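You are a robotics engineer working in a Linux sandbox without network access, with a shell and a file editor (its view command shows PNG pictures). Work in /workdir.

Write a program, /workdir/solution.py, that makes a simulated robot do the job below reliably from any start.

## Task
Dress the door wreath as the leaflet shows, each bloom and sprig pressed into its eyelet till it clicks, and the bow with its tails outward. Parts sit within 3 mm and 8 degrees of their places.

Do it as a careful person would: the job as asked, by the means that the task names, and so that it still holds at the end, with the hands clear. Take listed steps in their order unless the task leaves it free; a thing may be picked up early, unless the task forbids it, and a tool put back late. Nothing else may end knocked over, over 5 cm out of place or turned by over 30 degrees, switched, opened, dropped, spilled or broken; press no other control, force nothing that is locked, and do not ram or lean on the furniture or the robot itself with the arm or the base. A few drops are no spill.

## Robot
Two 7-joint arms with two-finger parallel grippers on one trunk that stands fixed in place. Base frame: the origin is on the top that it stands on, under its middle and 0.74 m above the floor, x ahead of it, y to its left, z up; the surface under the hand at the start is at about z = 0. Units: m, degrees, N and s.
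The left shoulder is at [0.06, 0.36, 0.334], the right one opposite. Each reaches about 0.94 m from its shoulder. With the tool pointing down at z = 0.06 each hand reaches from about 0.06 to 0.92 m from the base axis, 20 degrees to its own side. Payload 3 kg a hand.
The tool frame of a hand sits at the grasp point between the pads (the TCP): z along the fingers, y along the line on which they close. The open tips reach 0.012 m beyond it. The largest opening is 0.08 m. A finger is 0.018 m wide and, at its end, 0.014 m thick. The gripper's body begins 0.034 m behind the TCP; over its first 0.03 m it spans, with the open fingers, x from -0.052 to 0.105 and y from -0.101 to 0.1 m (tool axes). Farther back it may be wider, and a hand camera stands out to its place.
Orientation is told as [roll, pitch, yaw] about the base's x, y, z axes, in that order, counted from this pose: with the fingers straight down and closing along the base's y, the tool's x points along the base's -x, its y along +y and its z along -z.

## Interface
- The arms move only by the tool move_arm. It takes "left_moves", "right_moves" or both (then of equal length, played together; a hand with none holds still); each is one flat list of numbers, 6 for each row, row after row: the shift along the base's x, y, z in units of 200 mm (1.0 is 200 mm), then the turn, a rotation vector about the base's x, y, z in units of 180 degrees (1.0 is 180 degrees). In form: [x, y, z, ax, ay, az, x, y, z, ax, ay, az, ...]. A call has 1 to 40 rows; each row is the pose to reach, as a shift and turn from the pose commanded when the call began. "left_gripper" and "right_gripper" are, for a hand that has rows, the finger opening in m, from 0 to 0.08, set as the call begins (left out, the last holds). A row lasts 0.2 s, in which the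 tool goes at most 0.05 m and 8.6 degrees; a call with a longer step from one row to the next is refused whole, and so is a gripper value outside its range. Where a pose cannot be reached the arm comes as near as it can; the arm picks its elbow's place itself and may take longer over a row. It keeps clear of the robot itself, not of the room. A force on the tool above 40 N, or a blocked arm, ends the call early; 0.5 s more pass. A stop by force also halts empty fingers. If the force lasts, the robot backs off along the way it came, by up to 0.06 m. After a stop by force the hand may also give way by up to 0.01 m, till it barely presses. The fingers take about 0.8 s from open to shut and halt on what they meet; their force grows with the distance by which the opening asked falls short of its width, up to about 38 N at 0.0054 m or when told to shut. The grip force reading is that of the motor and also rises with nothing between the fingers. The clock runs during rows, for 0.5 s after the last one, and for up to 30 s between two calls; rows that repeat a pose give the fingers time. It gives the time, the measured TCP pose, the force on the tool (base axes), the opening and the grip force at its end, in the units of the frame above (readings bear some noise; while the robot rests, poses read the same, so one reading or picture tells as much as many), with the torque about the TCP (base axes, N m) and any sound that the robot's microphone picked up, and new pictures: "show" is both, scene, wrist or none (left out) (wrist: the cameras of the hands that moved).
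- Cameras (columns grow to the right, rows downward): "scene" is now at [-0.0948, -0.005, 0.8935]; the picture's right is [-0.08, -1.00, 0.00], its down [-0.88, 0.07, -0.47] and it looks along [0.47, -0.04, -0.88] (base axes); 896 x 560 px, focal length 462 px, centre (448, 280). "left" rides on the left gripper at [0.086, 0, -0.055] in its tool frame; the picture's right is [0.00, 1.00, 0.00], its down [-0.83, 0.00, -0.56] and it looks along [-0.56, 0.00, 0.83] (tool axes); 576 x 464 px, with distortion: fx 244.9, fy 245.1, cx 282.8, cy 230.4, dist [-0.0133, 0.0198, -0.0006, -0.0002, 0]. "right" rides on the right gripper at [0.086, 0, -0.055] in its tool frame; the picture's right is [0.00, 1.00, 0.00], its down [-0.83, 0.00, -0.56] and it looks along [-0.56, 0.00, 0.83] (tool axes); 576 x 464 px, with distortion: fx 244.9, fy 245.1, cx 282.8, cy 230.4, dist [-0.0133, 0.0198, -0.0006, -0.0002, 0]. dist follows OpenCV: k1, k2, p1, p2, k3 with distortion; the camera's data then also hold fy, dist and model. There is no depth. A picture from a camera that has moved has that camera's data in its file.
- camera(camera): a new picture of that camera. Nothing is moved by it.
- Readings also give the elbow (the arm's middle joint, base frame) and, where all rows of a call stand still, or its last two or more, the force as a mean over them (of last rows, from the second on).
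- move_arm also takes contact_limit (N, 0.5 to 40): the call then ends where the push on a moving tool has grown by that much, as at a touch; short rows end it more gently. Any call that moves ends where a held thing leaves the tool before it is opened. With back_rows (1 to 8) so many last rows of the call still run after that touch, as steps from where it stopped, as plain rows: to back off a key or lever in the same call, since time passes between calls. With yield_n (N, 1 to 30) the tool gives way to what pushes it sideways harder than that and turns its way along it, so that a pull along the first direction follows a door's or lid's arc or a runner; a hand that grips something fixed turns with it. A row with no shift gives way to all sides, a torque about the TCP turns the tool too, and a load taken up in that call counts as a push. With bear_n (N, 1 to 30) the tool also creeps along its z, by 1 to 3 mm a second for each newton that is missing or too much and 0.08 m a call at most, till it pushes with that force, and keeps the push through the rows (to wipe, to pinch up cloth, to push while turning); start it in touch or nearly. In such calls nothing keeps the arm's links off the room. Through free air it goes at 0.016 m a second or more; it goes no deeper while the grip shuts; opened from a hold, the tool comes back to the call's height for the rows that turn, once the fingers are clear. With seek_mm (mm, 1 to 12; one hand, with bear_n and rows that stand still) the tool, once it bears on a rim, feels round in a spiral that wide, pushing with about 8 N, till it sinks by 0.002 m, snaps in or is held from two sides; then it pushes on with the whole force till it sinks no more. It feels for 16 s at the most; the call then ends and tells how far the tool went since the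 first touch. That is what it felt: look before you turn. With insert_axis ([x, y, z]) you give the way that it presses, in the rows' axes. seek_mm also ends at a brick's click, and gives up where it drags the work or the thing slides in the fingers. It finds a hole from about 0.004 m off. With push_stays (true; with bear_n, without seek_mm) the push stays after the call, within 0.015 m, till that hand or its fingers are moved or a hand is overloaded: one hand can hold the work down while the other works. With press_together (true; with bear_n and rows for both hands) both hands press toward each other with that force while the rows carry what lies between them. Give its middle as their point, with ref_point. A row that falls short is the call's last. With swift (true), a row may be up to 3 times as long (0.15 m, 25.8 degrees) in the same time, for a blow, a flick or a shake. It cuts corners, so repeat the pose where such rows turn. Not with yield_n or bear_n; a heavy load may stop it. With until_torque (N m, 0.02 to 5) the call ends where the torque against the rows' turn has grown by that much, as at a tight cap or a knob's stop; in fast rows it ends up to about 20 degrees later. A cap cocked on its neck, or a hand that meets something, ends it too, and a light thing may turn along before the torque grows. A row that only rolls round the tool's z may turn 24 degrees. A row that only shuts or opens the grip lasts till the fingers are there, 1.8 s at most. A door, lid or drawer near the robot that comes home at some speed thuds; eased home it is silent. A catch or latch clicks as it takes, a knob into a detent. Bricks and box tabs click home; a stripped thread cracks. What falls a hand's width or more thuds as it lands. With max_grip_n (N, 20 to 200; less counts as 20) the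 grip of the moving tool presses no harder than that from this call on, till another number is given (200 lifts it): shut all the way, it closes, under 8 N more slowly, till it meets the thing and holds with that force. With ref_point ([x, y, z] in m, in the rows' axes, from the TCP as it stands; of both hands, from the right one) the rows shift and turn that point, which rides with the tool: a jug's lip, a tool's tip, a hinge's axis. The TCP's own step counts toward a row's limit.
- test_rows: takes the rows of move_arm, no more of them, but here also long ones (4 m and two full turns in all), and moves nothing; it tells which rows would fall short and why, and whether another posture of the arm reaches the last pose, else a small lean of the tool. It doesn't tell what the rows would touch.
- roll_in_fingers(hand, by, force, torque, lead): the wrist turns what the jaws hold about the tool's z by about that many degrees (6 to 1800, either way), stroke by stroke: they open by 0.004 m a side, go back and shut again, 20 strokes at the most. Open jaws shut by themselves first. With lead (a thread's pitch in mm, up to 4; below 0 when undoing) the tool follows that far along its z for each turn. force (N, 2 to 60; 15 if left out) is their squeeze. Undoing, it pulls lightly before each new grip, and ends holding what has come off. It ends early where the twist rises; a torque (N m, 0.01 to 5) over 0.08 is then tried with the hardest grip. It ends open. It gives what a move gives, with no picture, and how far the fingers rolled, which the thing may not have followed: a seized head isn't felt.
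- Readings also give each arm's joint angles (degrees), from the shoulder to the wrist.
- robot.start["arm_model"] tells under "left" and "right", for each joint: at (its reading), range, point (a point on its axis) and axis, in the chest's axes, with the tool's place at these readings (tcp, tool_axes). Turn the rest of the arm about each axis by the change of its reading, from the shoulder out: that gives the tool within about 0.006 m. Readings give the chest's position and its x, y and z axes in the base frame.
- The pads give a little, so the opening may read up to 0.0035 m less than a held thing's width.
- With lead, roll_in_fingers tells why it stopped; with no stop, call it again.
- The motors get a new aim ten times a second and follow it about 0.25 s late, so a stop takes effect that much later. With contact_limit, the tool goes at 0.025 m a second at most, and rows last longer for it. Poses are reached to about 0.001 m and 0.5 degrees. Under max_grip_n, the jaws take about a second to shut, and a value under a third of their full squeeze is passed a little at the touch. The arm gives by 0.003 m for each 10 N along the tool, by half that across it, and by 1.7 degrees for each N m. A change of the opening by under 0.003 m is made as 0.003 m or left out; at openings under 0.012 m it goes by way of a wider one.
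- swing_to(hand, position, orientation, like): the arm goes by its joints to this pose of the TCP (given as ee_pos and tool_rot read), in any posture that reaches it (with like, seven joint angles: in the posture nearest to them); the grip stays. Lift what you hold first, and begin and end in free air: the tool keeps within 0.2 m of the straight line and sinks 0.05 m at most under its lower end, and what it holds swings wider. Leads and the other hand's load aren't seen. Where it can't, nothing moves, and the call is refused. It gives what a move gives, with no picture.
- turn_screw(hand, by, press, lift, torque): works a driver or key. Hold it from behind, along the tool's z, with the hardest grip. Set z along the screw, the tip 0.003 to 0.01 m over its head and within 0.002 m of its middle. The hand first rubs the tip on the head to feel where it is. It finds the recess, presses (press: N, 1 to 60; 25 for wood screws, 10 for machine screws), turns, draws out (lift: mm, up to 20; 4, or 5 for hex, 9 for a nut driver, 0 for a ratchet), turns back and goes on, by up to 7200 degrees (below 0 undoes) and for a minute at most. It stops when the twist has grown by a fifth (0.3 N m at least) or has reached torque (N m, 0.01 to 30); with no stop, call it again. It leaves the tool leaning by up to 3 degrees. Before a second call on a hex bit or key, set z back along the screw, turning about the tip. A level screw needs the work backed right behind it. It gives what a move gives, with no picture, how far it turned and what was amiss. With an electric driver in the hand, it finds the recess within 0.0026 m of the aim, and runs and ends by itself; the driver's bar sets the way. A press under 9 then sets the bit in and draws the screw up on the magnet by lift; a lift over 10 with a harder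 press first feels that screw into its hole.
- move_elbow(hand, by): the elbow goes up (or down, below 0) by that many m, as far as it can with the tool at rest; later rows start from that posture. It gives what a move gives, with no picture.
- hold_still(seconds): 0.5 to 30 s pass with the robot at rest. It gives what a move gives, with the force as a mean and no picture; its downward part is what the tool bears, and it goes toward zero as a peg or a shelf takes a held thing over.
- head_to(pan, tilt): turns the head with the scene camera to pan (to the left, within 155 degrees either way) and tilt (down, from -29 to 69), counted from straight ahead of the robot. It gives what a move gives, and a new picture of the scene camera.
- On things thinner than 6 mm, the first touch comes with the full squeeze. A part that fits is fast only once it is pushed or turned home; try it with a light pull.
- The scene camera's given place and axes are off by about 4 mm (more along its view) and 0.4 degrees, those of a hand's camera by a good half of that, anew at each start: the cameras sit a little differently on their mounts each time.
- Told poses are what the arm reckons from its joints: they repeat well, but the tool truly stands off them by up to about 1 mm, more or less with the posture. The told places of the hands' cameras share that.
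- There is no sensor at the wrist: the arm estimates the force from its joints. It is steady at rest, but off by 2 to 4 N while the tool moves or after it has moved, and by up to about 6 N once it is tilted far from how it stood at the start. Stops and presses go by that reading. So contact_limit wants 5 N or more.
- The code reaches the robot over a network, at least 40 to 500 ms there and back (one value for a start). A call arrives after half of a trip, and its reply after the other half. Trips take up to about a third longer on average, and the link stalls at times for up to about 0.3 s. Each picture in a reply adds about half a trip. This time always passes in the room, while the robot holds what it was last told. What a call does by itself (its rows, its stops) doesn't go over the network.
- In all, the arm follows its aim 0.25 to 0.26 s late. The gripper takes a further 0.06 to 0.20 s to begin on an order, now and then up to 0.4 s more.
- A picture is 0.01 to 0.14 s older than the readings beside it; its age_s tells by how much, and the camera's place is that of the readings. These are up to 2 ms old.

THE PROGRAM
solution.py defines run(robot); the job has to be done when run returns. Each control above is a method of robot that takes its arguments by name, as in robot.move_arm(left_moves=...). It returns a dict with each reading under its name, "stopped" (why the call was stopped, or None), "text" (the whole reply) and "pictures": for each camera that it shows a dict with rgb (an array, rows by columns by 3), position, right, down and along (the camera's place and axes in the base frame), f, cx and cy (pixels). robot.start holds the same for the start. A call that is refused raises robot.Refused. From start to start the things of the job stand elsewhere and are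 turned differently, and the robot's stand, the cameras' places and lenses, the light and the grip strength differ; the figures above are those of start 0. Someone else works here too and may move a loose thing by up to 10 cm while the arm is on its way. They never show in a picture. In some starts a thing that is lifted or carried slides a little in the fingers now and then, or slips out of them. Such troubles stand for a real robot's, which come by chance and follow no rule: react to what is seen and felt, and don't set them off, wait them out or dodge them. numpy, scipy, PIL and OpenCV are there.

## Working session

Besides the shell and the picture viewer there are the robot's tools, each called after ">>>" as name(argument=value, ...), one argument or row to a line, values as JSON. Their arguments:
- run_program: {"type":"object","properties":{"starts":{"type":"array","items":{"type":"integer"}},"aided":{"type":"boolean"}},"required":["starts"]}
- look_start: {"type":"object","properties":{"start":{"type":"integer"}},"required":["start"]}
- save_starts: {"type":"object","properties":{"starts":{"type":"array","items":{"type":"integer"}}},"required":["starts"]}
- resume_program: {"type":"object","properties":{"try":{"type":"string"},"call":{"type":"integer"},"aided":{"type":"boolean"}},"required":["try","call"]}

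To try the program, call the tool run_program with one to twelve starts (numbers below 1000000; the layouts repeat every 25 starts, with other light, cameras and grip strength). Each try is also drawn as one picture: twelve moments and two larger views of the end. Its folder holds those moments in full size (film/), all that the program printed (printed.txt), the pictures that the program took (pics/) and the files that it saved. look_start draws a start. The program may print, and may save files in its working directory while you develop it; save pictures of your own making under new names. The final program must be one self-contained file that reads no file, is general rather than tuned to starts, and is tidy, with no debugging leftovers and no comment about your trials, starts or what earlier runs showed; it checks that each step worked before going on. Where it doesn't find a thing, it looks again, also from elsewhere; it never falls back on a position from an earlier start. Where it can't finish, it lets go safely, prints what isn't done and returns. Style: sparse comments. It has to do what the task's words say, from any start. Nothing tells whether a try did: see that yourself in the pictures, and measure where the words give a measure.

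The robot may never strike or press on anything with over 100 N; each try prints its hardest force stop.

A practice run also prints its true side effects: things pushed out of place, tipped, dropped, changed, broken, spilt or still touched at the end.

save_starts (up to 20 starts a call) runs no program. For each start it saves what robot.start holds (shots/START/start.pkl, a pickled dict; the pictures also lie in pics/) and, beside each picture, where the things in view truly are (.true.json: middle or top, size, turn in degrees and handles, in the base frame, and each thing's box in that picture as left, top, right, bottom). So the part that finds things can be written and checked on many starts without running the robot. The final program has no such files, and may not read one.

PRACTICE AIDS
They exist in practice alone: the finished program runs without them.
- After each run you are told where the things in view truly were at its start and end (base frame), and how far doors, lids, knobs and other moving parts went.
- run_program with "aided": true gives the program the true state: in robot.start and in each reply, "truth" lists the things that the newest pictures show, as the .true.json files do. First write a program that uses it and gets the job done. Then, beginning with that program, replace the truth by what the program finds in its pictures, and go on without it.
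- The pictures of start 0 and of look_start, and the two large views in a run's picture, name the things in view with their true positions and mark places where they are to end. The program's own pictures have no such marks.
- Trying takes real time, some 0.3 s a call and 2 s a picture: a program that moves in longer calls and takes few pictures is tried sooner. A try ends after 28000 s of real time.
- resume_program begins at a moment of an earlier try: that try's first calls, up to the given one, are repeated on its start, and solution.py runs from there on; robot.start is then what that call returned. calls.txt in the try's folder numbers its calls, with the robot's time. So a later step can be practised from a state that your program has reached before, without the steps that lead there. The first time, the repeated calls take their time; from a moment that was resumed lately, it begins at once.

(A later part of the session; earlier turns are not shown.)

```bash
cd /workdir; wc -l src/*; cat src/i_job.py
```

```text
  146 src/a_geom.py
  183 src/b_space.py
   89 src/c_arms.py
  118 src/d_pic.py
  150 src/e_fit.py
  185 src/f_find.py
  102 src/g_world.py
  255 src/h_job.py
  448 src/i_job.py
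   94 src/x_dev.py
   47 src/x_exp.py
   34 src/x_log.py
   23 src/x_probe.py
   13 src/x_shape.py
   23 src/x_sw.py
 1910 total


# ---------------------------------------------------------------- choosing grips and places

HOVER, NEAR = 0.075, 0.035
OPENING = {kind: 0.08 if kind == 'bow' else AJAR for kind in ORDER}
WIDTH = {kind: 0.07 if kind == 'bow' else 0.035 for kind in ORDER}
Stop = namedtuple('Stop', 'cost tool joints index')
Plan = namedtuple('Plan', 'cost hand grip stop true')


def true_grips(kind):
    """Tool poses in a part's frame that pinch its head's widest round, their lean from its axis and their flaws."""
    waist = {'bow': 0.023, 'sprig': 0.022, 'pompom': 0.023}.get(kind, 0.029)
    turns = (90, 270) if kind == 'bow' else range(0, 360, 15)
    turn, lean, across, deep = lattice(rad(turns), rad(np.arange(-175, 180, 5)), (-.006, 0, .006), (0, .003, .0065, .0095)).T
    axes = spin(2, turn) @ spin(1, lean) @ DOWN
    flaws = 200 * np.abs(across) + 150 * np.abs(deep - max(0.0285 - waist, 0.002)) + 1.0 * (deep > 0.008)
    return frame(waist * Z - across[:, None] * axes[:, :, 0] - deep[:, None] * axes[:, :, 2], axes), lean, flaws


def rough_grips(part, space):
    """Pinches good only for taking a part out of a tight spot, and their flaws: random ones, then more round the roomiest."""
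    low, high = np.r_[rad([-180, -32, -14]), -0.013, -0.003, 0], np.r_[rad([180, 62, 14]), 0.013, 0.003, 0.012]
    random, found = np.random.default_rng(part.failures), []
    tries = random.uniform(low, high, (4000, 6))
    for spread in (0.1, 0.05, 0.025, 0.015, 0):
        yaw, pitch, roll, offset = *tries.T[:3], tries[:, 3:]
        tools = pointing(part.solid().pose[:3, 3], yaw, pitch) @ frame(axes=spin(0, roll)) @ frame(-offset)
        flaws = ((offset / [0.008, 0.004, 0.008]) ** 2).sum(1) + 4 * np.abs(tools[:, :3, 1] @ part.pose[:3, 2])
        room = np.minimum(space.base_gap(tools), space.hand_gap(tools, 0.012) - 0.002)
        found.append((inverse(part.pose) @ tools[room > 0], flaws[room > 0]))
        best = np.repeat(tries[np.argsort(0.0007 * flaws - np.minimum(room, 0.006))[:100]], 15, 0)
        tries = np.clip(best + spread * (high - low) * random.normal(size=best.shape), low, high)
    return [np.concatenate(column) for column in zip(*found)]


def slant(tools):
    return np.arccos(np.clip(-tools[..., 2, 2], -1, 1))


class Planner(Watcher):
    def __init__(self, robot):
        super().__init__(robot)
        self.shunned, self.making_room = [], False

    def risk(self, space, tools, margin):
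        """Cost of tool poses for being tight, or like one that the arm did not get to."""
        likes = sum((np.abs(tools - tool) * [1, 1, 1, 3]).max((1, 2)) < 0.15 for tool in self.shunned)
        return space.tightness(tools, margin) + 3 * likes

    def seat_space(self, hand, kind):
        return self.space(hand, self.world.things(self.held), hand_skin(min(WIDTH[kind] + 0.008, 0.08)))

    def best_stop(self, space, tools, costs, near=None):
        """The best of these tool poses that the arm can come straight down to, with the joints above it."""
        pull = 0.05 if near is None else 0.25
        near, best, tried = self.arms.joints(space.hand) if near is None else near, None, []
        for index in costs.argsort():
            if np.isinf(costs[index]) or len(tried) > 250 or (best and costs[index] > best.cost - 1.0):
                break
            if tried and np.abs(tools[tried] - tools[index]).max((1, 2)).min() < 0.05:
                continue
            tried.append(index)
            for joints, strain in list(zip(*space.ranked(tools[index], near, pull)))[:12:4]:
                path = follow(space.hand, joints, shifted(tools[index], HOVER * Z), 3)
                if path is not None and space.body_gap(path).min() > 0:
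                    if not best or costs[index] + strain < best.cost:
                        best = Stop(costs[index] + strain, tools[index], path[-1], index)
                    break
        return best

    def plan_seat(self, hand, kind, grip, near):
        """The best stop at which this grip presses a part into a free eyelet, and that seat; None if there is none."""
        world = self.world
        turns = [0.0] if kind == 'bow' else rad(np.arange(0, 360, 5))
        seats = [(seat, turn) for seat in world.free(kind) for turn in turns]
        tools = np.array([world.seat(seat, turn) for seat, turn in seats]) @ grip
        space = self.seat_space(hand, kind)
        stop = self.best_stop(space, tools, self.risk(space, tools, 0.0015), near)
        return stop and (stop, seats[stop.index][0])

    def rate(self, part, space, grips, costs):
        """The tool poses of these grips and their full costs."""
        tools = part.pose @ grips
        usable = slant(tools) < rad(62)
        usable[usable] = skin_gap([part.solid()], tools[usable], hand_skin(OPENING[part.kind] + 0.008)) > 0.001
        costs = np.where(usable, costs + 2 * slant(tools) ** 2, np.inf)
        costs[usable] += self.risk(space, tools[usable], 0.002)
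        return tools, costs

    def plan_grip(self, part, solids):
        """The best grip that can seat the part, else one that can stand it up, else one that can move it at all."""
        spaces = [self.space(hand, solids, hand_skin(OPENING[part.kind])) for hand in HANDS]
        grips, lean, flaws = true_grips(part.kind)
        # The tilt that is left when the hand has turned the part as far up as it can.
        left_over = np.maximum(np.maximum(lean - rad(52), -lean - rad(28)), 0)
        awkward = 2 * np.abs(lean + rad(10)) + 12 * left_over + 6 * (left_over > rad(72))
        if part.kind == 'bow':
            awkward += np.minimum(self.risk(self.seat_space(HANDS[0], 'bow'), self.world.seat(0) @ grips, 0.0015), 6)
        tools, costs = self.rate(part, spaces[0], grips, flaws + awkward)
        costs[np.isfinite(costs)] += np.where(spaces[0].base_gap(tools[np.isfinite(costs)]) < 0.002, np.inf, 0)
        plans = []
        for space in spaces:
            untried = costs.copy()
            for _ in range(6):
                stop = self.best_stop(space, tools, untried)
                if not stop:
                    break
                seat = self.plan_seat(space.hand, part.kind, grips[stop.index], stop.joints)
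                plans.append(Plan(stop.cost + (seat[0].cost if seat else 12), space.hand, grips[stop.index], stop, True))
                if seat or left_over[stop.index] > rad(8):
                    break
                same_side = (grips[:, 0, 1] * grips[stop.index, 0, 1] > 0) | (part.kind != 'bow')
                untried[(np.abs(lean - lean[stop.index]) < rad(7)) & same_side] = np.inf
        if not plans:
            grips, flaws = rough_grips(part, spaces[0])
            tools, costs = self.rate(part, spaces[0], grips, flaws)
            stops = [(space.hand, self.best_stop(space, tools, costs)) for space in spaces]
            plans = [Plan(stop.cost, hand, grips[stop.index], stop, False) for hand, stop in stops if stop]
        return min(plans, key=lambda plan: plan.cost + 0.5 * (plan.hand != self.hand), default=None)

    def open_spots(self, shun):
        """Places on the table or well inside a board where a part has room, and their costs."""
        world, here = self.world, self.arms.tool(self.hand)[:3, 3]
        (_, right), (far, left) = world.table
        spots = lattice(np.arange(0.16, far - 0.14, 0.02), np.arange(right + 0.15, left - 0.14, 0.02), [0])
        spots[:, 2] = world.floor(spots)
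        spots = spots[(spots[:, 2] == 0) | on_board(world.boards, spots, -0.05)]
        points, tall = spots[:, None] + 0.035 * Z, world.room()[1:] + MAST + ROBOT
        room = np.minimum(clearance(world.things(), points, np.zeros(1), 0.09), clearance(tall, points, np.zeros(1), 0.2) / 2)
        others = [part.solid() for part in world.parts + world.seated()]
        room = np.where(spots[:, 2] > 0, np.minimum(clearance(others, points, np.zeros(1), 0.07),
                                                    clearance(tall, points, np.zeros(1), 0.2) / 2), room)
        stretch = norm((spots - SHOULDER[self.hand])[:, :2], axis=1)
        costs = 3 * norm(spots - here, axis=1) - 50 * room + 6 * np.maximum(np.abs(spots[:, 1]) - 0.35, 0)
        costs += 10 * np.maximum(stretch - 0.6, 0)
        if shun is not None:
            costs += 10 * (norm(spots - shun, axis=1) < 0.26)
        best = []
        for index in costs.argsort():
            if len(best) < 10 and all(norm(spots[index] - spots[other]) > 0.05 for other in best):
                best.append(index)
        return spots[best], costs[best] - costs.min()

    def plan_rest(self, shun):
        """The best stop at which the held part is set down: upright, else the way it lies by itself."""
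        part, held = self.held, inverse(self.grip)
        spots, costs = self.open_spots(shun)
        poses = np.vstack([pointing((0, 0, 0), 0, rad(np.arange(-45, 71, 5))), [self.grip]])
        index, yaw, pose, gap = lattice(range(len(spots)), range(-180, 180, 20), range(len(poses)), (-2, 6, 13)).T.astype(int)
        spots, costs, gap = spots[index], costs[index] + 0.2 * gap, gap / 1000
        tools = frame(spots, spin(2, rad(yaw))) @ poses[pose]
        lowest = carry(tools @ held, OUTLINE[part.kind][::2])[..., 2].min(-1)
        tools = shifted(tools, np.c_[(spots - core(tools @ held))[:, :2], spots[:, 2] - lowest + gap])
        if part.kind == 'bow':
            costs += 12 * leaning(tools @ held @ frame(axes=spin(0, BOW_LIES)))
        else:
            tilt = leaning(tools @ held)
            costs += np.where((tilt < rad(4)) & (gap < 0), 0, 4 + 10 * np.abs(tilt - POMPOM_LIES) + 30 * np.maximum(tilt - rad(62), 0))
        space = self.space(self.hand, self.world.things(), hand_skin(min(WIDTH[part.kind] + 0.01, 0.08)))
        return self.best_stop(space, tools, costs + self.risk(space, tools, 0.0015), self.arms.joints(self.hand))


# ---------------------------------------------------------------- the job

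class Job(Planner):
    def come_to(self, hand, stop):
        try:
            self.travel(hand, stop.joints)
        except Setback:
            self.shunned.append(stop.tool)
            raise

    def approach(self, part):
        """Measures a part and brings the open hand above it; gives the plan and the part's pose that it was made for."""
        pictures = []
        if part.pegged:
            part.pose = stance(part.centre * [1, 1, 0] + CORE + BOARD_FLOOR * Z, 0, 0)
        else:
            for _ in range(2):
                for picture in self.view(HANDS, part.centre, pictures):
                    self.spot(picture, part)
                    pictures.append(picture)
            if not pictures:
                raise Setback('no hand gets a look at the %s' % part.kind)
            self.measure(pictures, part)
        for _ in range(3):
            planned, plan = part.pose, self.plan_grip(part, self.world.things(part)) or self.make_room(part)
            self.come_to(plan.hand, plan.stop)
            self.arms.go(plan.hand, shifted(plan.stop.tool, HOVER * Z), opening=OPENING[part.kind], hold=1, show='wrist')
            pictures.append(self.picture(plan.hand))
            if part.pegged:
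                self.spot(pictures[-1], part)
                part.pose = stance(part.centre * [1, 1, 0] + CORE + BOARD_FLOOR * Z, 0, 0)
            self.measure(pictures, part)
            if (norm(core(planned) - part.centre) < (0.012 if part.pegged else 0.004) and
                    planned[:3, 2] @ part.pose[:3, 2] > np.cos(rad(8))):
                break
        return plan, planned, pictures

    def make_room(self, part):
        """Sets aside the loose parts that keep the hands from this one, and plans its grip anew."""
        world = self.world
        plan = not self.making_room and self.plan_grip(part, world.fixtures())
        self.making_room = True
        for other in list(world.parts) if plan else []:
            if other is not part and skin_gap([other.solid()], plan.stop.tool, hand_skin(OPENING[part.kind])) < 0.008:
                self.grasp(other)
                self.lift()
                self.set_down(part.centre)
        plan = plan and self.plan_grip(part, world.things(part))
        if not plan:
            raise Setback('the %s is out of reach' % part.kind)
        return plan

    def grasp(self, part):
        """Shuts the fingers on a part; true if the grip is one that can press it home."""
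        arms = self.arms
        plan, planned, pictures = self.approach(part)
        hand = plan.hand

        def target():
            pose = part.pose
            if part.kind != 'bow':
                pose = frame(pose[:3, 3], rotation(np.cross(planned[:3, 2], pose[:3, 2])) @ planned[:3, :3])
            return pose @ plan.grip if plan.true else shifted(plan.stop.tool, part.centre - core(planned))

        def way_down(height):
            foot = min([np.zeros(3), *SHOULDER.values()], key=lambda place: norm((place - part.centre)[:2]))
            away = (part.centre - foot) * [1, 1, 0]
            for give in (0, 0.0025, 0.005):
                goal = shifted(target(), give * away / norm(away))
                if arms.reaches(hand, shifted(goal, height * Z), goal):
                    return shifted(goal, height * Z), goal

        way = way_down(HOVER)
        if way:
            arms.go(hand, way[0], shifted(way[1], NEAR * Z), show='wrist', step=0.02)
            self.measure(pictures + [self.picture(hand)], part)
            way = way_down(NEAR)
        if not way or not arms.go(hand, *way, step=0.005, contact_limit=8):
            self.shunned.append(plan.stop.tool)
            raise Setback('the %s hand does not get down to the %s' % (hand, part.kind))
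        arms.go(hand, opening=0)
        self.held, self.grip = part, inverse(part.pose) @ arms.tool(hand)
        self.world.parts.remove(part)
        self.check_hold()
        return plan.true and abs(arms.width(hand) - WIDTH[part.kind]) < 0.005

    def check_hold(self):
        if self.held and self.arms.width(self.hand) < 0.003:
            kind, self.held = self.held.kind, None
            raise Setback('the %s is not in the fingers' % kind)

    def lift(self, height=HOVER):
        start = self.arms.aim[self.hand]
        self.arms.go(self.hand, shifted(start, 0.018 * Z), step=0.006)
        self.arms.go(self.hand, shifted(start, height * Z), show='wrist')
        self.check_hold()
        return self.picture(self.hand)

    def loosen(self):
        arms, hand = self.arms, self.hand
        arms.go(hand, shifted(arms.tool(hand), 0.0003 * Z))
        arms.go(hand, opening=min(max(arms.width(hand), WIDTH[self.held.kind]) + 0.009, 0.08), hold=1)

    def let_go(self):
        self.held.place(self.arms.tool(self.hand) @ inverse(self.grip))
        self.held.pegged = False
        self.loosen()
        self.held = None
        return self.lift()

    def above(self, seat, height):
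        """Tool pose that holds the part upright with its tip so high over a seat."""
        pose = self.arms.aim[self.hand] @ inverse(self.grip)
        upright = rotation(np.cross(pose[:3, 2], Z)) @ pose[:3, :3]
        if seat == 0:
            upright = self.world.seat(0)[:3, :3]
        return frame(carry(self.world.ring, SEATS)[seat] + height * Z, upright) @ self.grip

    def depth(self):
        """How far the held part's tip is below the ring's top."""
        return RING_TOP - (self.arms.tool(self.hand) @ inverse(self.grip))[2, 3]

    def enter(self, stop, seat):
        """Brings the held part's stem into the mouth of an eyelet; true if it went in."""
        arms, world, hand = self.arms, self.world, self.hand
        self.come_to(hand, stop)
        if not arms.reaches(hand, self.above(seat, -SEATED_DEPTH)):
            self.shunned.append(stop.tool)
            return False
        if not world.filled:
            arms.go(hand, shifted(arms.aim[hand], -0.05 * world.ring[:3, 0]), show='wrist')
            picture = self.picture(hand)
            self.feel(picture)
            if self.check_ring(picture, seat) < 3:
                raise Setback('the ring is not where it was')
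        for height in (0.045, 0.012):
            arms.go(hand, self.above(seat, height), show='wrist')
            self.check_hold()
            picture = self.picture(hand)
            if self.feel(picture) < 0.3:
                raise Setback('the %s has turned in the fingers' % self.held.kind)
            if self.check_ring(picture, seat) < 3 and not self.seated_show(picture):
                raise Setback('the ring is not where it was')
        arms.go(hand, self.above(seat, 0.004), step=0.005)
        arms.go(hand, self.above(seat, -0.0045), step=0.003, contact_limit=7)
        self.check_hold()
        if self.depth() < 0.0018:
            arms.go(hand, hold=1, bear_n=8, seek_mm=4, insert_axis=[0, 0, -1])
        return self.depth() > 0.0018

    def press(self, seat):
        """Presses the held part down till it clicks, with a fresh grip if need be, and lets go; true if it sits home."""
        arms, world, hand, part = self.arms, self.world, self.hand, self.held
        arms.go(hand, shifted(arms.tool(hand), (self.depth() - SEATED_DEPTH - 0.0075) * Z), step=0.003, contact_limit=26)
        for _ in range(2):
            if 'snap' not in arms.heard:
                self.loosen()
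                arms.go(hand, opening=0)
                self.check_hold()
                arms.go(hand, shifted(arms.tool(hand), -0.016 * Z), step=0.001, contact_limit=30)
        clicked, picture = 'snap' in arms.heard, self.let_go()
        if not clicked:
            world.parts.append(part)
            return False
        world.filled.add(seat)
        self.check_ring(picture, seat)
        fit, share = self.sights([picture], part)[0].match(part.pose)
        if share > 0.5 and fit < 0.3:
            raise Setback('the %s does not show in its eyelet' % part.kind)
        return True

    def put_down(self, tool):
        """Lowers the held part toward a tool pose till it touches, and leaves it there."""
        part = self.held
        self.arms.go(self.hand, tool, step=0.002, contact_limit=6)
        self.check_hold()
        self.let_go()
        self.world.parts.append(part)

    def set_down(self, shun=None):
        stop = self.plan_rest(shun)
        if not stop:
            raise Setback('no room to set the %s down' % self.held.kind)
        self.come_to(self.hand, stop)
        self.arms.go(self.hand, shifted(stop.tool, 0.016 * Z))
        self.put_down(stop.tool)

    def insert(self):
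        """Carries the held part to a free eyelet and starts it there; gives the seat, or None."""
        for _ in range(3):
            plan = self.plan_seat(self.hand, self.held.kind, self.grip, self.arms.joints(self.hand))
            if not plan:
                break
            if self.enter(*plan):
                return plan[1]
            self.lift(0.06)

    def fit(self, part):
        """Takes a part to its eyelet, setting it down in between where the grip has to change."""
        for attempt in range(5):
            self.making_room = False
            true = self.grasp(part)
            seat, self.arms.heard = self.world.seat_under(part), ''
            if seat is None and self.feel(self.lift()) > 0.3 and true:
                seat = self.insert()
            if seat is None:
                self.set_down(part.centre if attempt == 2 else None)
            elif self.press(seat):
                return
        raise Setback('the %s does not go in' % part.kind)

    def fit_next(self, kind):
        world = self.world
        parts = [part for part in world.parts if part.kind == kind]
        if not parts:
            raise Setback('no %s in sight' % kind)
        part = min(parts, key=lambda part: (part.failures, part.pegged, (part.centre[1] > world.ring[1, 3]) != (self.hand == 'left')))
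        seen = part.centre
        try:
            self.fit(part)
        except Setback as setback:
            part.failures, part.pegged = part.failures + 1, False
            if isinstance(setback, Missing):
                world.doubts.append((kind, seen))
                part.pose = None
            raise

    def clear_hand(self):
        """Raises the working hand off the table and puts down what it holds."""
        arms, hand = self.arms, self.hand
        if not hand:
            return
        arms.go(hand, shifted(arms.tool(hand), max(0.12 - arms.tool(hand)[2, 3], 0) * Z), step=0.008)
        try:
            self.check_hold()
            if self.held:
                self.set_down()
        except (Setback, self.robot.Refused):
            if self.held and arms.width(hand) > 0.003:
                self.put_down(shifted(arms.tool(hand), (0.01 - arms.tool(hand)[2, 3]) * Z))
        self.held = None
        arms.go(hand, opening=AJAR)

    def persist(self, step, times):
        """Tries a step; after a setback the hand is cleared and the table looked over, in time also its hidden corners."""
        for attempt in range(times):
            try:
                if attempt:
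                    (_, right), (far, left) = self.world.table
                    spots = [self.arms.tool(self.hand)[:3, 3]] if self.hand else []
                    if attempt in (3, 6):
                        spots += [(0.05, y) for y in (0.56, 0.16, -0.16, -0.56)]
                        spots += [(far - 0.2, left - 0.15), (far - 0.2, right + 0.15)]
                    self.clear_hand()
                    self.survey(spots)
                step()
                return True
            except (Setback, self.robot.Refused) as setback:
                print('Setback:', setback)
        return False

    def dress(self):
        world = self.world
        self.prepare()
        self.survey()
        for part in world.parts:
            part.pegged = part.kind != 'bow' and bool(on_board(world.boards, part.centre, -0.02))
        if self.persist(self.calibrate, 3):
            for kind in ORDER:
                while world.free(kind) and self.persist(lambda: self.fit_next(kind), 9):
                    pass
        self.clear_hand()
        self.use(None)


def run(robot):
    job = Job(robot)
    try:
        job.dress()
    except (Setback, robot.Refused) as setback:
        print('Stopped:', setback)
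    for kind in ORDER:
        if job.world.free(kind):
            print('Not done: %d x %s' % (len(job.world.free(kind)), kind))
```

```bash
cd /workdir; cat src/a_geom.py src/b_space.py src/c_arms.py
```

```text
"""Dresses the door wreath: bow, sprigs, red roses, pompoms and pink roses, in the leaflet's order."""
import itertools
from collections import namedtuple

import cv2
import numpy as np
from scipy.optimize import least_squares, minimize
from scipy.spatial.transform import Rotation

HANDS = ('left', 'right')
OTHER = {'left': 'right', 'right': 'left'}
X, Y, Z = np.eye(3)
DOWN = np.diag([-1.0, 1.0, -1.0])
norm = np.linalg.norm
rad = np.radians


class Setback(Exception):
    """A step did not work out."""


class Missing(Setback):
    """A close look does not show the part that was expected."""


def spin(axis, angle):
    angle = np.asarray(angle, float)
    out = np.zeros(angle.shape + (3, 3))
    i, j = (axis + 1) % 3, (axis + 2) % 3
    out[..., axis, axis] = 1
    out[..., i, i] = out[..., j, j] = np.cos(angle)
    out[..., j, i] = np.sin(angle)
    out[..., i, j] = -out[..., j, i]
    return out


def rotation(vector):
    return Rotation.from_rotvec(vector).as_matrix()


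def rotvec(matrix):
    return Rotation.from_matrix(matrix).as_rotvec()


def frame(position=(0, 0, 0), axes=np.eye(3)):
    position, axes = np.asarray(position, float), np.asarray(axes)
    out = np.zeros(np.broadcast_shapes(position.shape[:-1], axes.shape[:-2]) + (4, 4))
    out[..., :3, :3], out[..., :3, 3], out[..., 3, 3] = axes, position, 1
    return out


def inverse(pose):
    return np.linalg.inv(pose)


def carry(pose, points):
    return np.asarray(points) @ np.swapaxes(pose[..., :3, :3], -1, -2) + pose[..., None, :3, 3]


def shifted(pose, by):
    out = np.array(pose)
    out[..., :3, 3] += by
    return out


def blend(a, b, share):
    turn = rotation(share * rotvec(b[:3, :3] @ a[:3, :3].T))
    return frame(a[:3, 3] + share * (b[:3, 3] - a[:3, 3]), turn @ a[:3, :3])


def apart(a, b):
    return norm(a[:3, 3] - b[:3, 3]), norm(rotvec(b[:3, :3] @ a[:3, :3].T))


def leaning(pose):
    return np.arccos(np.clip(pose[..., 2, 2], -1, 1))


def heading(pose):
    return np.arctan2(pose[..., 1, 0], pose[..., 0, 0])


def lattice(*axes):
    return np.array(list(itertools.product(*axes)), float)


# ---------------------------------------------------------------- arms

SHOULDER = {'left': np.array([0.06, 0.36, 0.334]), 'right': np.array([0.06, -0.36, 0.334])}
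SENSE = {'left': np.array([-1, 1, -1, 1, -1, 1, -1]), 'right': np.ones(7)}
UPPER, FORE, WRIST = np.array([0.0825, 0, 0.316]), np.array([-0.0825, 0, 0.384]), np.array([-0.088, 0, 0.207])
LOW = rad([-164, -99, -164, 6, -164, -33, -209])
HIGH = rad([164, 99, 164, 174, 164, 179, 119])


def links(hand, joints):
    """Frames of the seven links; the last one is the tool's."""
    joints = np.asarray(joints) * SENSE[hand]
    axes, place, out = np.eye(3), SHOULDER[hand], []
    for i in range(7):
        axes = axes @ spin(1 if i % 2 else 2, joints[..., i])
        out.append(frame(place, axes))
        if i in (2, 3, 5):
            place = place + axes @ {2: UPPER, 3: FORE, 5: WRIST}[i]
    return out


def spare(joints):
    return np.minimum(joints - LOW, HIGH - joints)


def postures(hand, tool, last=rad(np.arange(-204, 116, 3.0))):
    """All joint sets within the limits that give this tool pose, for the given angles of the last joint."""
    last = last * SENSE[hand][6]
    sixth = tool[:3, :3] @ spin(2, -last)
    span = tool[:3, 3] - sixth @ WRIST - SHOULDER[hand]
    a, b = norm(UPPER), norm(FORE)
    found = []
    with np.errstate(invalid='ignore'):
        q4 = np.arccos(((span ** 2).sum(1) - a * a - b * b) / (2 * a * b))
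        q4 += np.arctan2(UPPER[0], UPPER[2]) - np.arctan2(FORE[0], FORE[2])
        span4, span6 = spin(1, -q4) @ UPPER + FORE, np.einsum('nji,nj->ni', sixth, span)
        fold = np.arccos(span4[:, 2] / np.hypot(span6[:, 0], span6[:, 2]))
        for side in (1, -1):
            q6 = side * fold - np.arctan2(span6[:, 0], span6[:, 2])
            span5 = np.einsum('nij,nj->ni', spin(1, q6), span6)
            q5 = np.arctan2(0, span4[:, 0]) - np.arctan2(span5[:, 1], span5[:, 0])
            m = sixth @ spin(1, -q6) @ spin(2, -q5) @ spin(1, -q4)
            for s in (1, -1):
                q = np.c_[np.arctan2(s * m[:, 1, 2], s * m[:, 0, 2]), s * np.arccos(np.clip(m[:, 2, 2], -1, 1)),
                          np.arctan2(s * m[:, 2, 1], -s * m[:, 2, 0]), q4, q5, q6]
                found.append(np.c_[(q + np.pi) % (2 * np.pi) - np.pi, last] * SENSE[hand])
        found = np.concatenate(found)
        return found[spare(found).min(1) > rad(2)]


def follow(hand, joints, goal, steps=4):
    """Joint sets along a straight tool path, each nearest to the one before; None where it leaves the reach."""
    start, path = links(hand, joints)[6], [joints]
    for i in range(1, steps + 1):
        options = postures(hand, blend(start, goal, i / steps), path[-1][6] + rad(np.arange(-24, 24.1, 1.0)))
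        change = norm(options - path[-1], axis=1)
        if not len(options) or change.min() > 0.45:
            return None
        path.append(options[(change + 0.003 / spare(options).min(1)).argmin()])


# ---------------------------------------------------------------- clearance and paths

# Balls (link, x, y, z, radius) that cover the right arm; the left one is its mirror image.
ARM = np.array([
    (0, 0, -.08, 0, .06), (0, 0, -.03, 0, .06), (0, 0, -.035, -.07, .058), (0, 0, 0, -.12, .06), (0, 0, 0, -.17, .06),
    (1, 0, .08, 0, .06), (1, 0, .03, 0, .06), (1, 0, .035, .07, .058), (1, 0, 0, .12, .06), (1, 0, 0, .17, .06),
    (2, 0, 0, .22, .06), (2, .035, .025, .275, .058), (2, .0825, .063, .316, .06), (2, .0825, .02, .316, .056),
    (3, 0, -.02, 0, .056), (3, 0, -.063, 0, .06), (3, -.045, -.025, .04, .058), (3, -.0825, 0, .095, .06),
    (4, 0, 0, -.23, .06), (4, 0, .045, -.18, .045), (4, 0, .078, -.135, .035), (4, 0, .088, -.095, .033),
    (4, 0, .092, -.055, .036), (4, 0, .082, 0, .049), (4, 0, .035, 0, .052),
    (5, 0, -.005, 0, .05), (5, -.088, 0, -.035, .048), (5, -.088, 0, .015, .048), (5, -.045, 0, 0, .05),
    (6, 0, 0, -.135, .047)])
PALM = np.array([(0, y, -.07, .035) for y in (-.07, -.035, 0, .035, .07)] +
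                [(.092, 0, -.06, .022), (.055, 0, -.085, .018), (-.035, 0, -.062, .025)])
ARM_LINK = ARM[:, 0].astype(int)
BALL_LINK = np.r_[ARM_LINK, [7] * len(PALM)]
BALL_RADIUS = np.r_[ARM[:, 4], PALM[:, 3]]
PALM_SPARE = np.array([.047, .038, .034, .038, .047, .033, .034, .039])
PALM_SKIN = np.vstack([
    lattice((-.02, 0, .02), np.linspace(-.1, .1, 13), [-.035], [.001]),
    lattice((-.03, .03), np.linspace(-.1, .1, 7), (-.058, -.1), [.002]),
    lattice([-.051], (-.017, 0, .017), (-.041, -.062, -.084), [.002]),
    lattice([-.036], (-.017, .017), [-.041], [.002]), PALM[:-1]])
FINGER_SKIN = np.vstack([
    lattice((-.009, 0, .009), (.001, .0135), (.0115, .002, -.008), [.0005]),
    lattice((-.01, .01), [.02], [-.02], [.001]), lattice((-.01, .01), [.026], [-.032], [.001])])

# A box, or with a bend a disc or ring of that mean radius; its edges are rounded by the pad.
Solid = namedtuple('Solid', 'pose half pad bend', defaults=(0.0, None))


def distance(solid, points):
    local = np.abs((points - solid.pose[:3, 3]) @ solid.pose[:3, :3])
    if solid.bend is not None:
        local[..., 0] = np.abs(np.hypot(local[..., 0], local[..., 1]) - solid.bend)
        local[..., 1] = 0
    local -= solid.half
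    return norm(np.maximum(local, 0), axis=-1) + np.minimum(local.max(-1), 0) - solid.pad


def clearance(solids, points, radii, most):
    """Smallest gap, up to `most`, between each set of balls and the solids."""
    sets = points.reshape((-1,) + points.shape[-2:])
    middles = (sets.min(1) + sets.max(1)) / 2
    reach = (norm(sets - middles[:, None], axis=-1) + radii).max(1)
    gap = np.full(len(sets), most)
    for solid in solids:
        near = distance(solid, middles) - reach < gap
        if near.any():
            gap[near] = np.minimum(gap[near], (distance(solid, sets[near]) - radii).min(1))
    return gap.reshape(points.shape[:-2])


def hand_skin(opening):
    finger = FINGER_SKIN + [0, opening / 2, 0, 0]
    return np.vstack([PALM_SKIN, finger, finger * [1, -1, 1, 1]])


def skin_gap(solids, tools, skin, most=0.03):
    return clearance(solids, carry(tools, skin[:, :3]), skin[:, 3], most)


def arm_balls(hand, joints):
    frames = links(hand, joints)
    centres = ARM[:, 1:4] * [1, SENSE[hand][0], 1]
    return np.concatenate([carry(frames[i], centres[ARM_LINK == i]) for i in range(7)] +
                          [carry(frames[6], PALM[:, :3])], -2)


def base_solids(hand):
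    foot = SHOULDER[hand] * [1, 1, 0]
    return [Solid(frame(foot + [-.06, 0, 0]), (.07, .074, .001), .02),
            Solid(frame(foot), (.045, 1, .125), .02, 0), Solid(frame(foot + [-.07, 0, 0]), (.06, .04, .1), .025)]


MAST = [Solid(frame(), (.048, 1, .085), .005, 0), Solid(frame((-.01, 0, .095)), (.08, .028, .011), .005),
        Solid(frame((-.075, 0, .5), spin(1, rad(-10.6))), (.016, .016, .41), .008),
        Solid(frame((-.12, 0, .93)), (.06, .06, .05), .03)]
ROBOT = [Solid(frame((-.06, 0, .45)), (.02, .012, .45), .01)] + base_solids('left') + base_solids('right')
OWN_MARGIN = 0.034


class Space:
    """What one arm has to keep clear of, with its hand at a given opening and load."""

    def __init__(self, hand, solids, other_joints, skin):
        self.hand, self.skin, self.solids = hand, skin, solids + MAST + ROBOT
        self.other = arm_balls(OTHER[hand], other_joints)

    def hand_gap(self, tools, most=0.03):
        return skin_gap(self.solids, tools, self.skin, most)

    def base_gap(self, tools):
        """Spare room of the hand beyond what the robot keeps from its own body."""
        return np.minimum(clearance(ROBOT, carry(tools, PALM[:, :3]), PALM[:, 3] + PALM_SPARE, 0.05),
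                          skin_gap(ROBOT, tools, self.skin[len(PALM_SKIN):][:2 * len(FINGER_SKIN)], 0.08) - 0.03)

    def tightness(self, tools, margin):
        """Cost of the hand's nearness to things; infinite where it comes within the margin."""
        base = self.base_gap(tools)
        gap = np.zeros(len(tools))
        if (base > 0).any():
            gap[base > 0] = self.hand_gap(tools[base > 0], 0.012)
        return np.where(gap > margin, 0.006 / (np.maximum(gap, 0) + 0.002) + 0.004 / (np.abs(base) + 0.003), np.inf)

    def body_gap(self, joints):
        """Spare room of the arm's links; below zero a posture is not used."""
        balls = arm_balls(self.hand, joints)
        outer, inner, moving = BALL_LINK >= 4, BALL_LINK <= 1, (BALL_LINK >= 2) & (BALL_LINK < 7)
        palm, forearm, lower = BALL_LINK == 7, BALL_LINK == 4, moving & (BALL_LINK >= 3)
        return np.min([
            self.base_gap(links(self.hand, joints)[6]),
            clearance(self.solids, balls[:, moving], BALL_RADIUS[moving], 0.08) - 0.012,
            clearance(ROBOT, balls[:, lower], BALL_RADIUS[lower], 0.1) - OWN_MARGIN,
            self.between(balls[:, outer], BALL_RADIUS[outer], balls[:, inner], BALL_RADIUS[inner]) - OWN_MARGIN + 0.004,
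            self.between(balls[:, ~inner], BALL_RADIUS[~inner], self.other[None], BALL_RADIUS) - OWN_MARGIN + 0.004,
            self.between(balls[:, palm], BALL_RADIUS[palm], balls[:, forearm], BALL_RADIUS[forearm])], 0)

    @staticmethod
    def between(a, a_radii, b, b_radii):
        square = (a * a).sum(-1)[:, :, None] + (b * b).sum(-1)[:, None] - 2 * a @ np.swapaxes(b, 1, 2)
        return (np.sqrt(np.maximum(square, 0)) - a_radii[:, None] - b_radii).min((1, 2))

    def ranked(self, tool, near=None, pull=0.05):
        """Usable postures for a tool pose with their costs, the best first."""
        options = postures(self.hand, tool)
        if not len(options):
            return options, np.zeros(0)
        gap = self.body_gap(options)
        cost = (0.05 / (spare(options) + 0.02)).sum(1) + 0.008 / (np.maximum(gap, 0) + 0.005)
        cost += 0.25 * options[:, 2] ** 2 + 0.08 * options[:, 4] ** 2 + 0.03 / (np.abs(options[:, 1]) + 0.05)
        if near is not None:
            cost += pull * norm(options - near, axis=1)
        order = [i for i in cost.argsort() if gap[i] > 0]
        return options[order], cost[order]

    def route(self, start, goal, seed=0):
        """Chain of straight joint moves, from two random trees that grow toward each other."""
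        ends = np.array([start, goal])
        body_need = np.minimum(self.body_gap(ends) - 0.002, 0.004) - 0.004
        hand_need = np.minimum(self.hand_gap(links(self.hand, ends)[6]) - 0.002, 0.012) - 0.012
        weights = np.array([.7, .7, .5, .55, .3, .3, .12])
        random = np.random.default_rng(seed)

        def advance(a, b):
            line = np.linspace(a, b, int(np.abs(b - a) @ weights / 0.018) + 3)
            ease = np.clip(1 - norm(line[:, None] - ends, axis=-1) / 0.35, 0, 1)
            free = ((self.body_gap(line) > 0.004 + (ease * body_need).min(1)) &
                    (self.hand_gap(links(self.hand, line)[6], 0.013) > 0.012 + (ease * hand_need).min(1)))
            return (b, True) if free.all() else (line[int(free.argmin() * 0.7)], False)

        def grow(tree, toward):
            branch = min(tree, key=lambda chain: norm((chain[-1] - toward) * weights))
            reached, arrived = advance(branch[-1], toward)
            tree.append(branch + [reached])
            return arrived

        if seed == 0 and advance(start, goal)[1]:
            return [goal]
        trees = [[start]], [[goal]]
        for i in range(400):
            share = np.clip(random.uniform() + random.normal(0, 0.4, 7), 0, 1)
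            noise = random.choice([0.1, 0.3, 0.7]) * (random.normal(size=7) - [0, .6, 0, .4, 0, 0, 0])
            grow(trees[i % 2], np.clip(start + share * (goal - start) + noise, LOW + 0.05, HIGH - 0.05))
            if grow(trees[1 - i % 2], trees[i % 2][-1][-1]):
                break
        else:
            raise Setback('no clear way for the %s arm' % self.hand)
        chain = trees[0][-1] + trees[1][-1][-2::-1]
        for _ in range(4):
            for i in range(len(chain) - 2, 0, -1):
                before, after = chain[i - 1], chain[i + 1]
                if len(chain) > 3 - (seed == 0) and advance(before, after)[1]:
                    del chain[i]
                    continue
                middle = np.clip(chain[i], np.minimum(before, after), np.maximum(before, after))
                for pull in (middle, (before + after) / 2) if seed == 0 else ():
                    nearer = chain[i] + 0.4 * (pull - chain[i])
                    if advance(before, nearer)[1] and advance(nearer, after)[1]:
                        chain[i] = nearer
        return chain[1:]


# ---------------------------------------------------------------- moving

class Arms:
    """The robot's calls, with the commanded poses kept track of."""

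    def __init__(self, robot):
        self.robot, self.reply, self.heard = robot, robot.start, ''
        self.aim = {hand: self.tool(hand) for hand in HANDS}

    def tool(self, hand):
        axes = Rotation.from_euler('xyz', self.reply[hand + '_tool_rot'], degrees=True).as_matrix() @ DOWN
        return frame(self.reply[hand + '_ee_pos'], axes)

    def joints(self, hand):
        return rad(self.reply[hand + '_joint angles'])

    def force(self, hand):
        return np.array(self.reply[hand + '_force'])

    def width(self, hand):
        return self.reply[hand + '_grip_width']

    def rows(self, hand, goals, step):
        poses = [self.aim[hand]]
        for goal in goals:
            start = poses[-1]
            length, angle = apart(start, goal)
            count = max(1, int(np.ceil(max(length / step, angle / rad(6)))))
            poses += [blend(start, goal, i / count) for i in range(1, count + 1)]
        return poses[1:]

    def numbers(self, hand, poses):
        base = self.aim[hand]
        return [float(v) for pose in poses for v in
                np.r_[(pose[:3, 3] - base[:3, 3]) / 0.2, rotvec(pose[:3, :3] @ base[:3, :3].T) / np.pi]]

    def reaches(self, hand, *goals):
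        reply = self.robot.test_rows(**{hand + '_moves': self.numbers(hand, self.rows(hand, goals, 0.005)[:40])})
        return 'fall short' not in reply['text']

    def go(self, hand, *goals, step=0.015, hold=0, opening=None, show='none', **options):
        """Straight tool moves; true unless the call was stopped or fell well short."""
        poses = self.rows(hand, goals or [self.aim[hand]], step)
        poses += poses[-1:] * hold
        if opening is not None:
            options[hand + '_gripper'] = float(opening)
        while poses:
            batch, poses = poses[:40], poses[40:]
            self.reply = self.robot.move_arm(**{hand + '_moves': self.numbers(hand, batch)},
                                             show='none' if poses else show, **options)
            self.aim[hand], self.heard = batch[-1], self.heard + self.reply['text']
            astray = apart(self.aim[hand], self.tool(hand))[0] > 0.01
            if self.reply['stopped'] or astray or 'bear_n' in options:
                self.aim[hand] = self.tool(hand)
                return not self.reply['stopped'] and not astray
        return True

    def swing(self, hand, goal):
        """One straight joint move, in halves where the tool would stray from its chord or the robot refuses it."""
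        start = self.joints(hand)
        track = links(hand, np.linspace(start, goal, 9))[6][:, :3, 3]
        stray = norm(track - np.linspace(track[0], track[-1], 9), axis=1).max()
        tool = links(hand, goal)[6]
        angles = Rotation.from_matrix(tool[:3, :3] @ DOWN).as_euler('xyz', degrees=True)
        if stray < 0.12 and track[:, 2].min() > track[[0, -1], 2].min() - 0.03:
            try:
                self.reply = self.robot.swing_to(hand=hand, position=tool[:3, 3].tolist(), orientation=angles.tolist(),
                                                 like=np.degrees(goal).tolist())
                self.aim[hand] = self.tool(hand) if self.reply['stopped'] else tool
                if self.reply['stopped']:
                    raise Setback('the %s arm was stopped on its way' % hand)
                return
            except self.robot.Refused:
                if np.abs(goal - start).max() < rad(15):
                    raise
        self.swing(hand, (start + goal) / 2)
        self.swing(hand, goal)

    def travel(self, space, goal):
        for seed in range(3):
            try:
                for joints in space.route(self.joints(space.hand), goal, seed):
                    self.swing(space.hand, joints)
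                return
            except self.robot.Refused:
                pass
        raise Setback('the %s arm refused its way' % space.hand)
```

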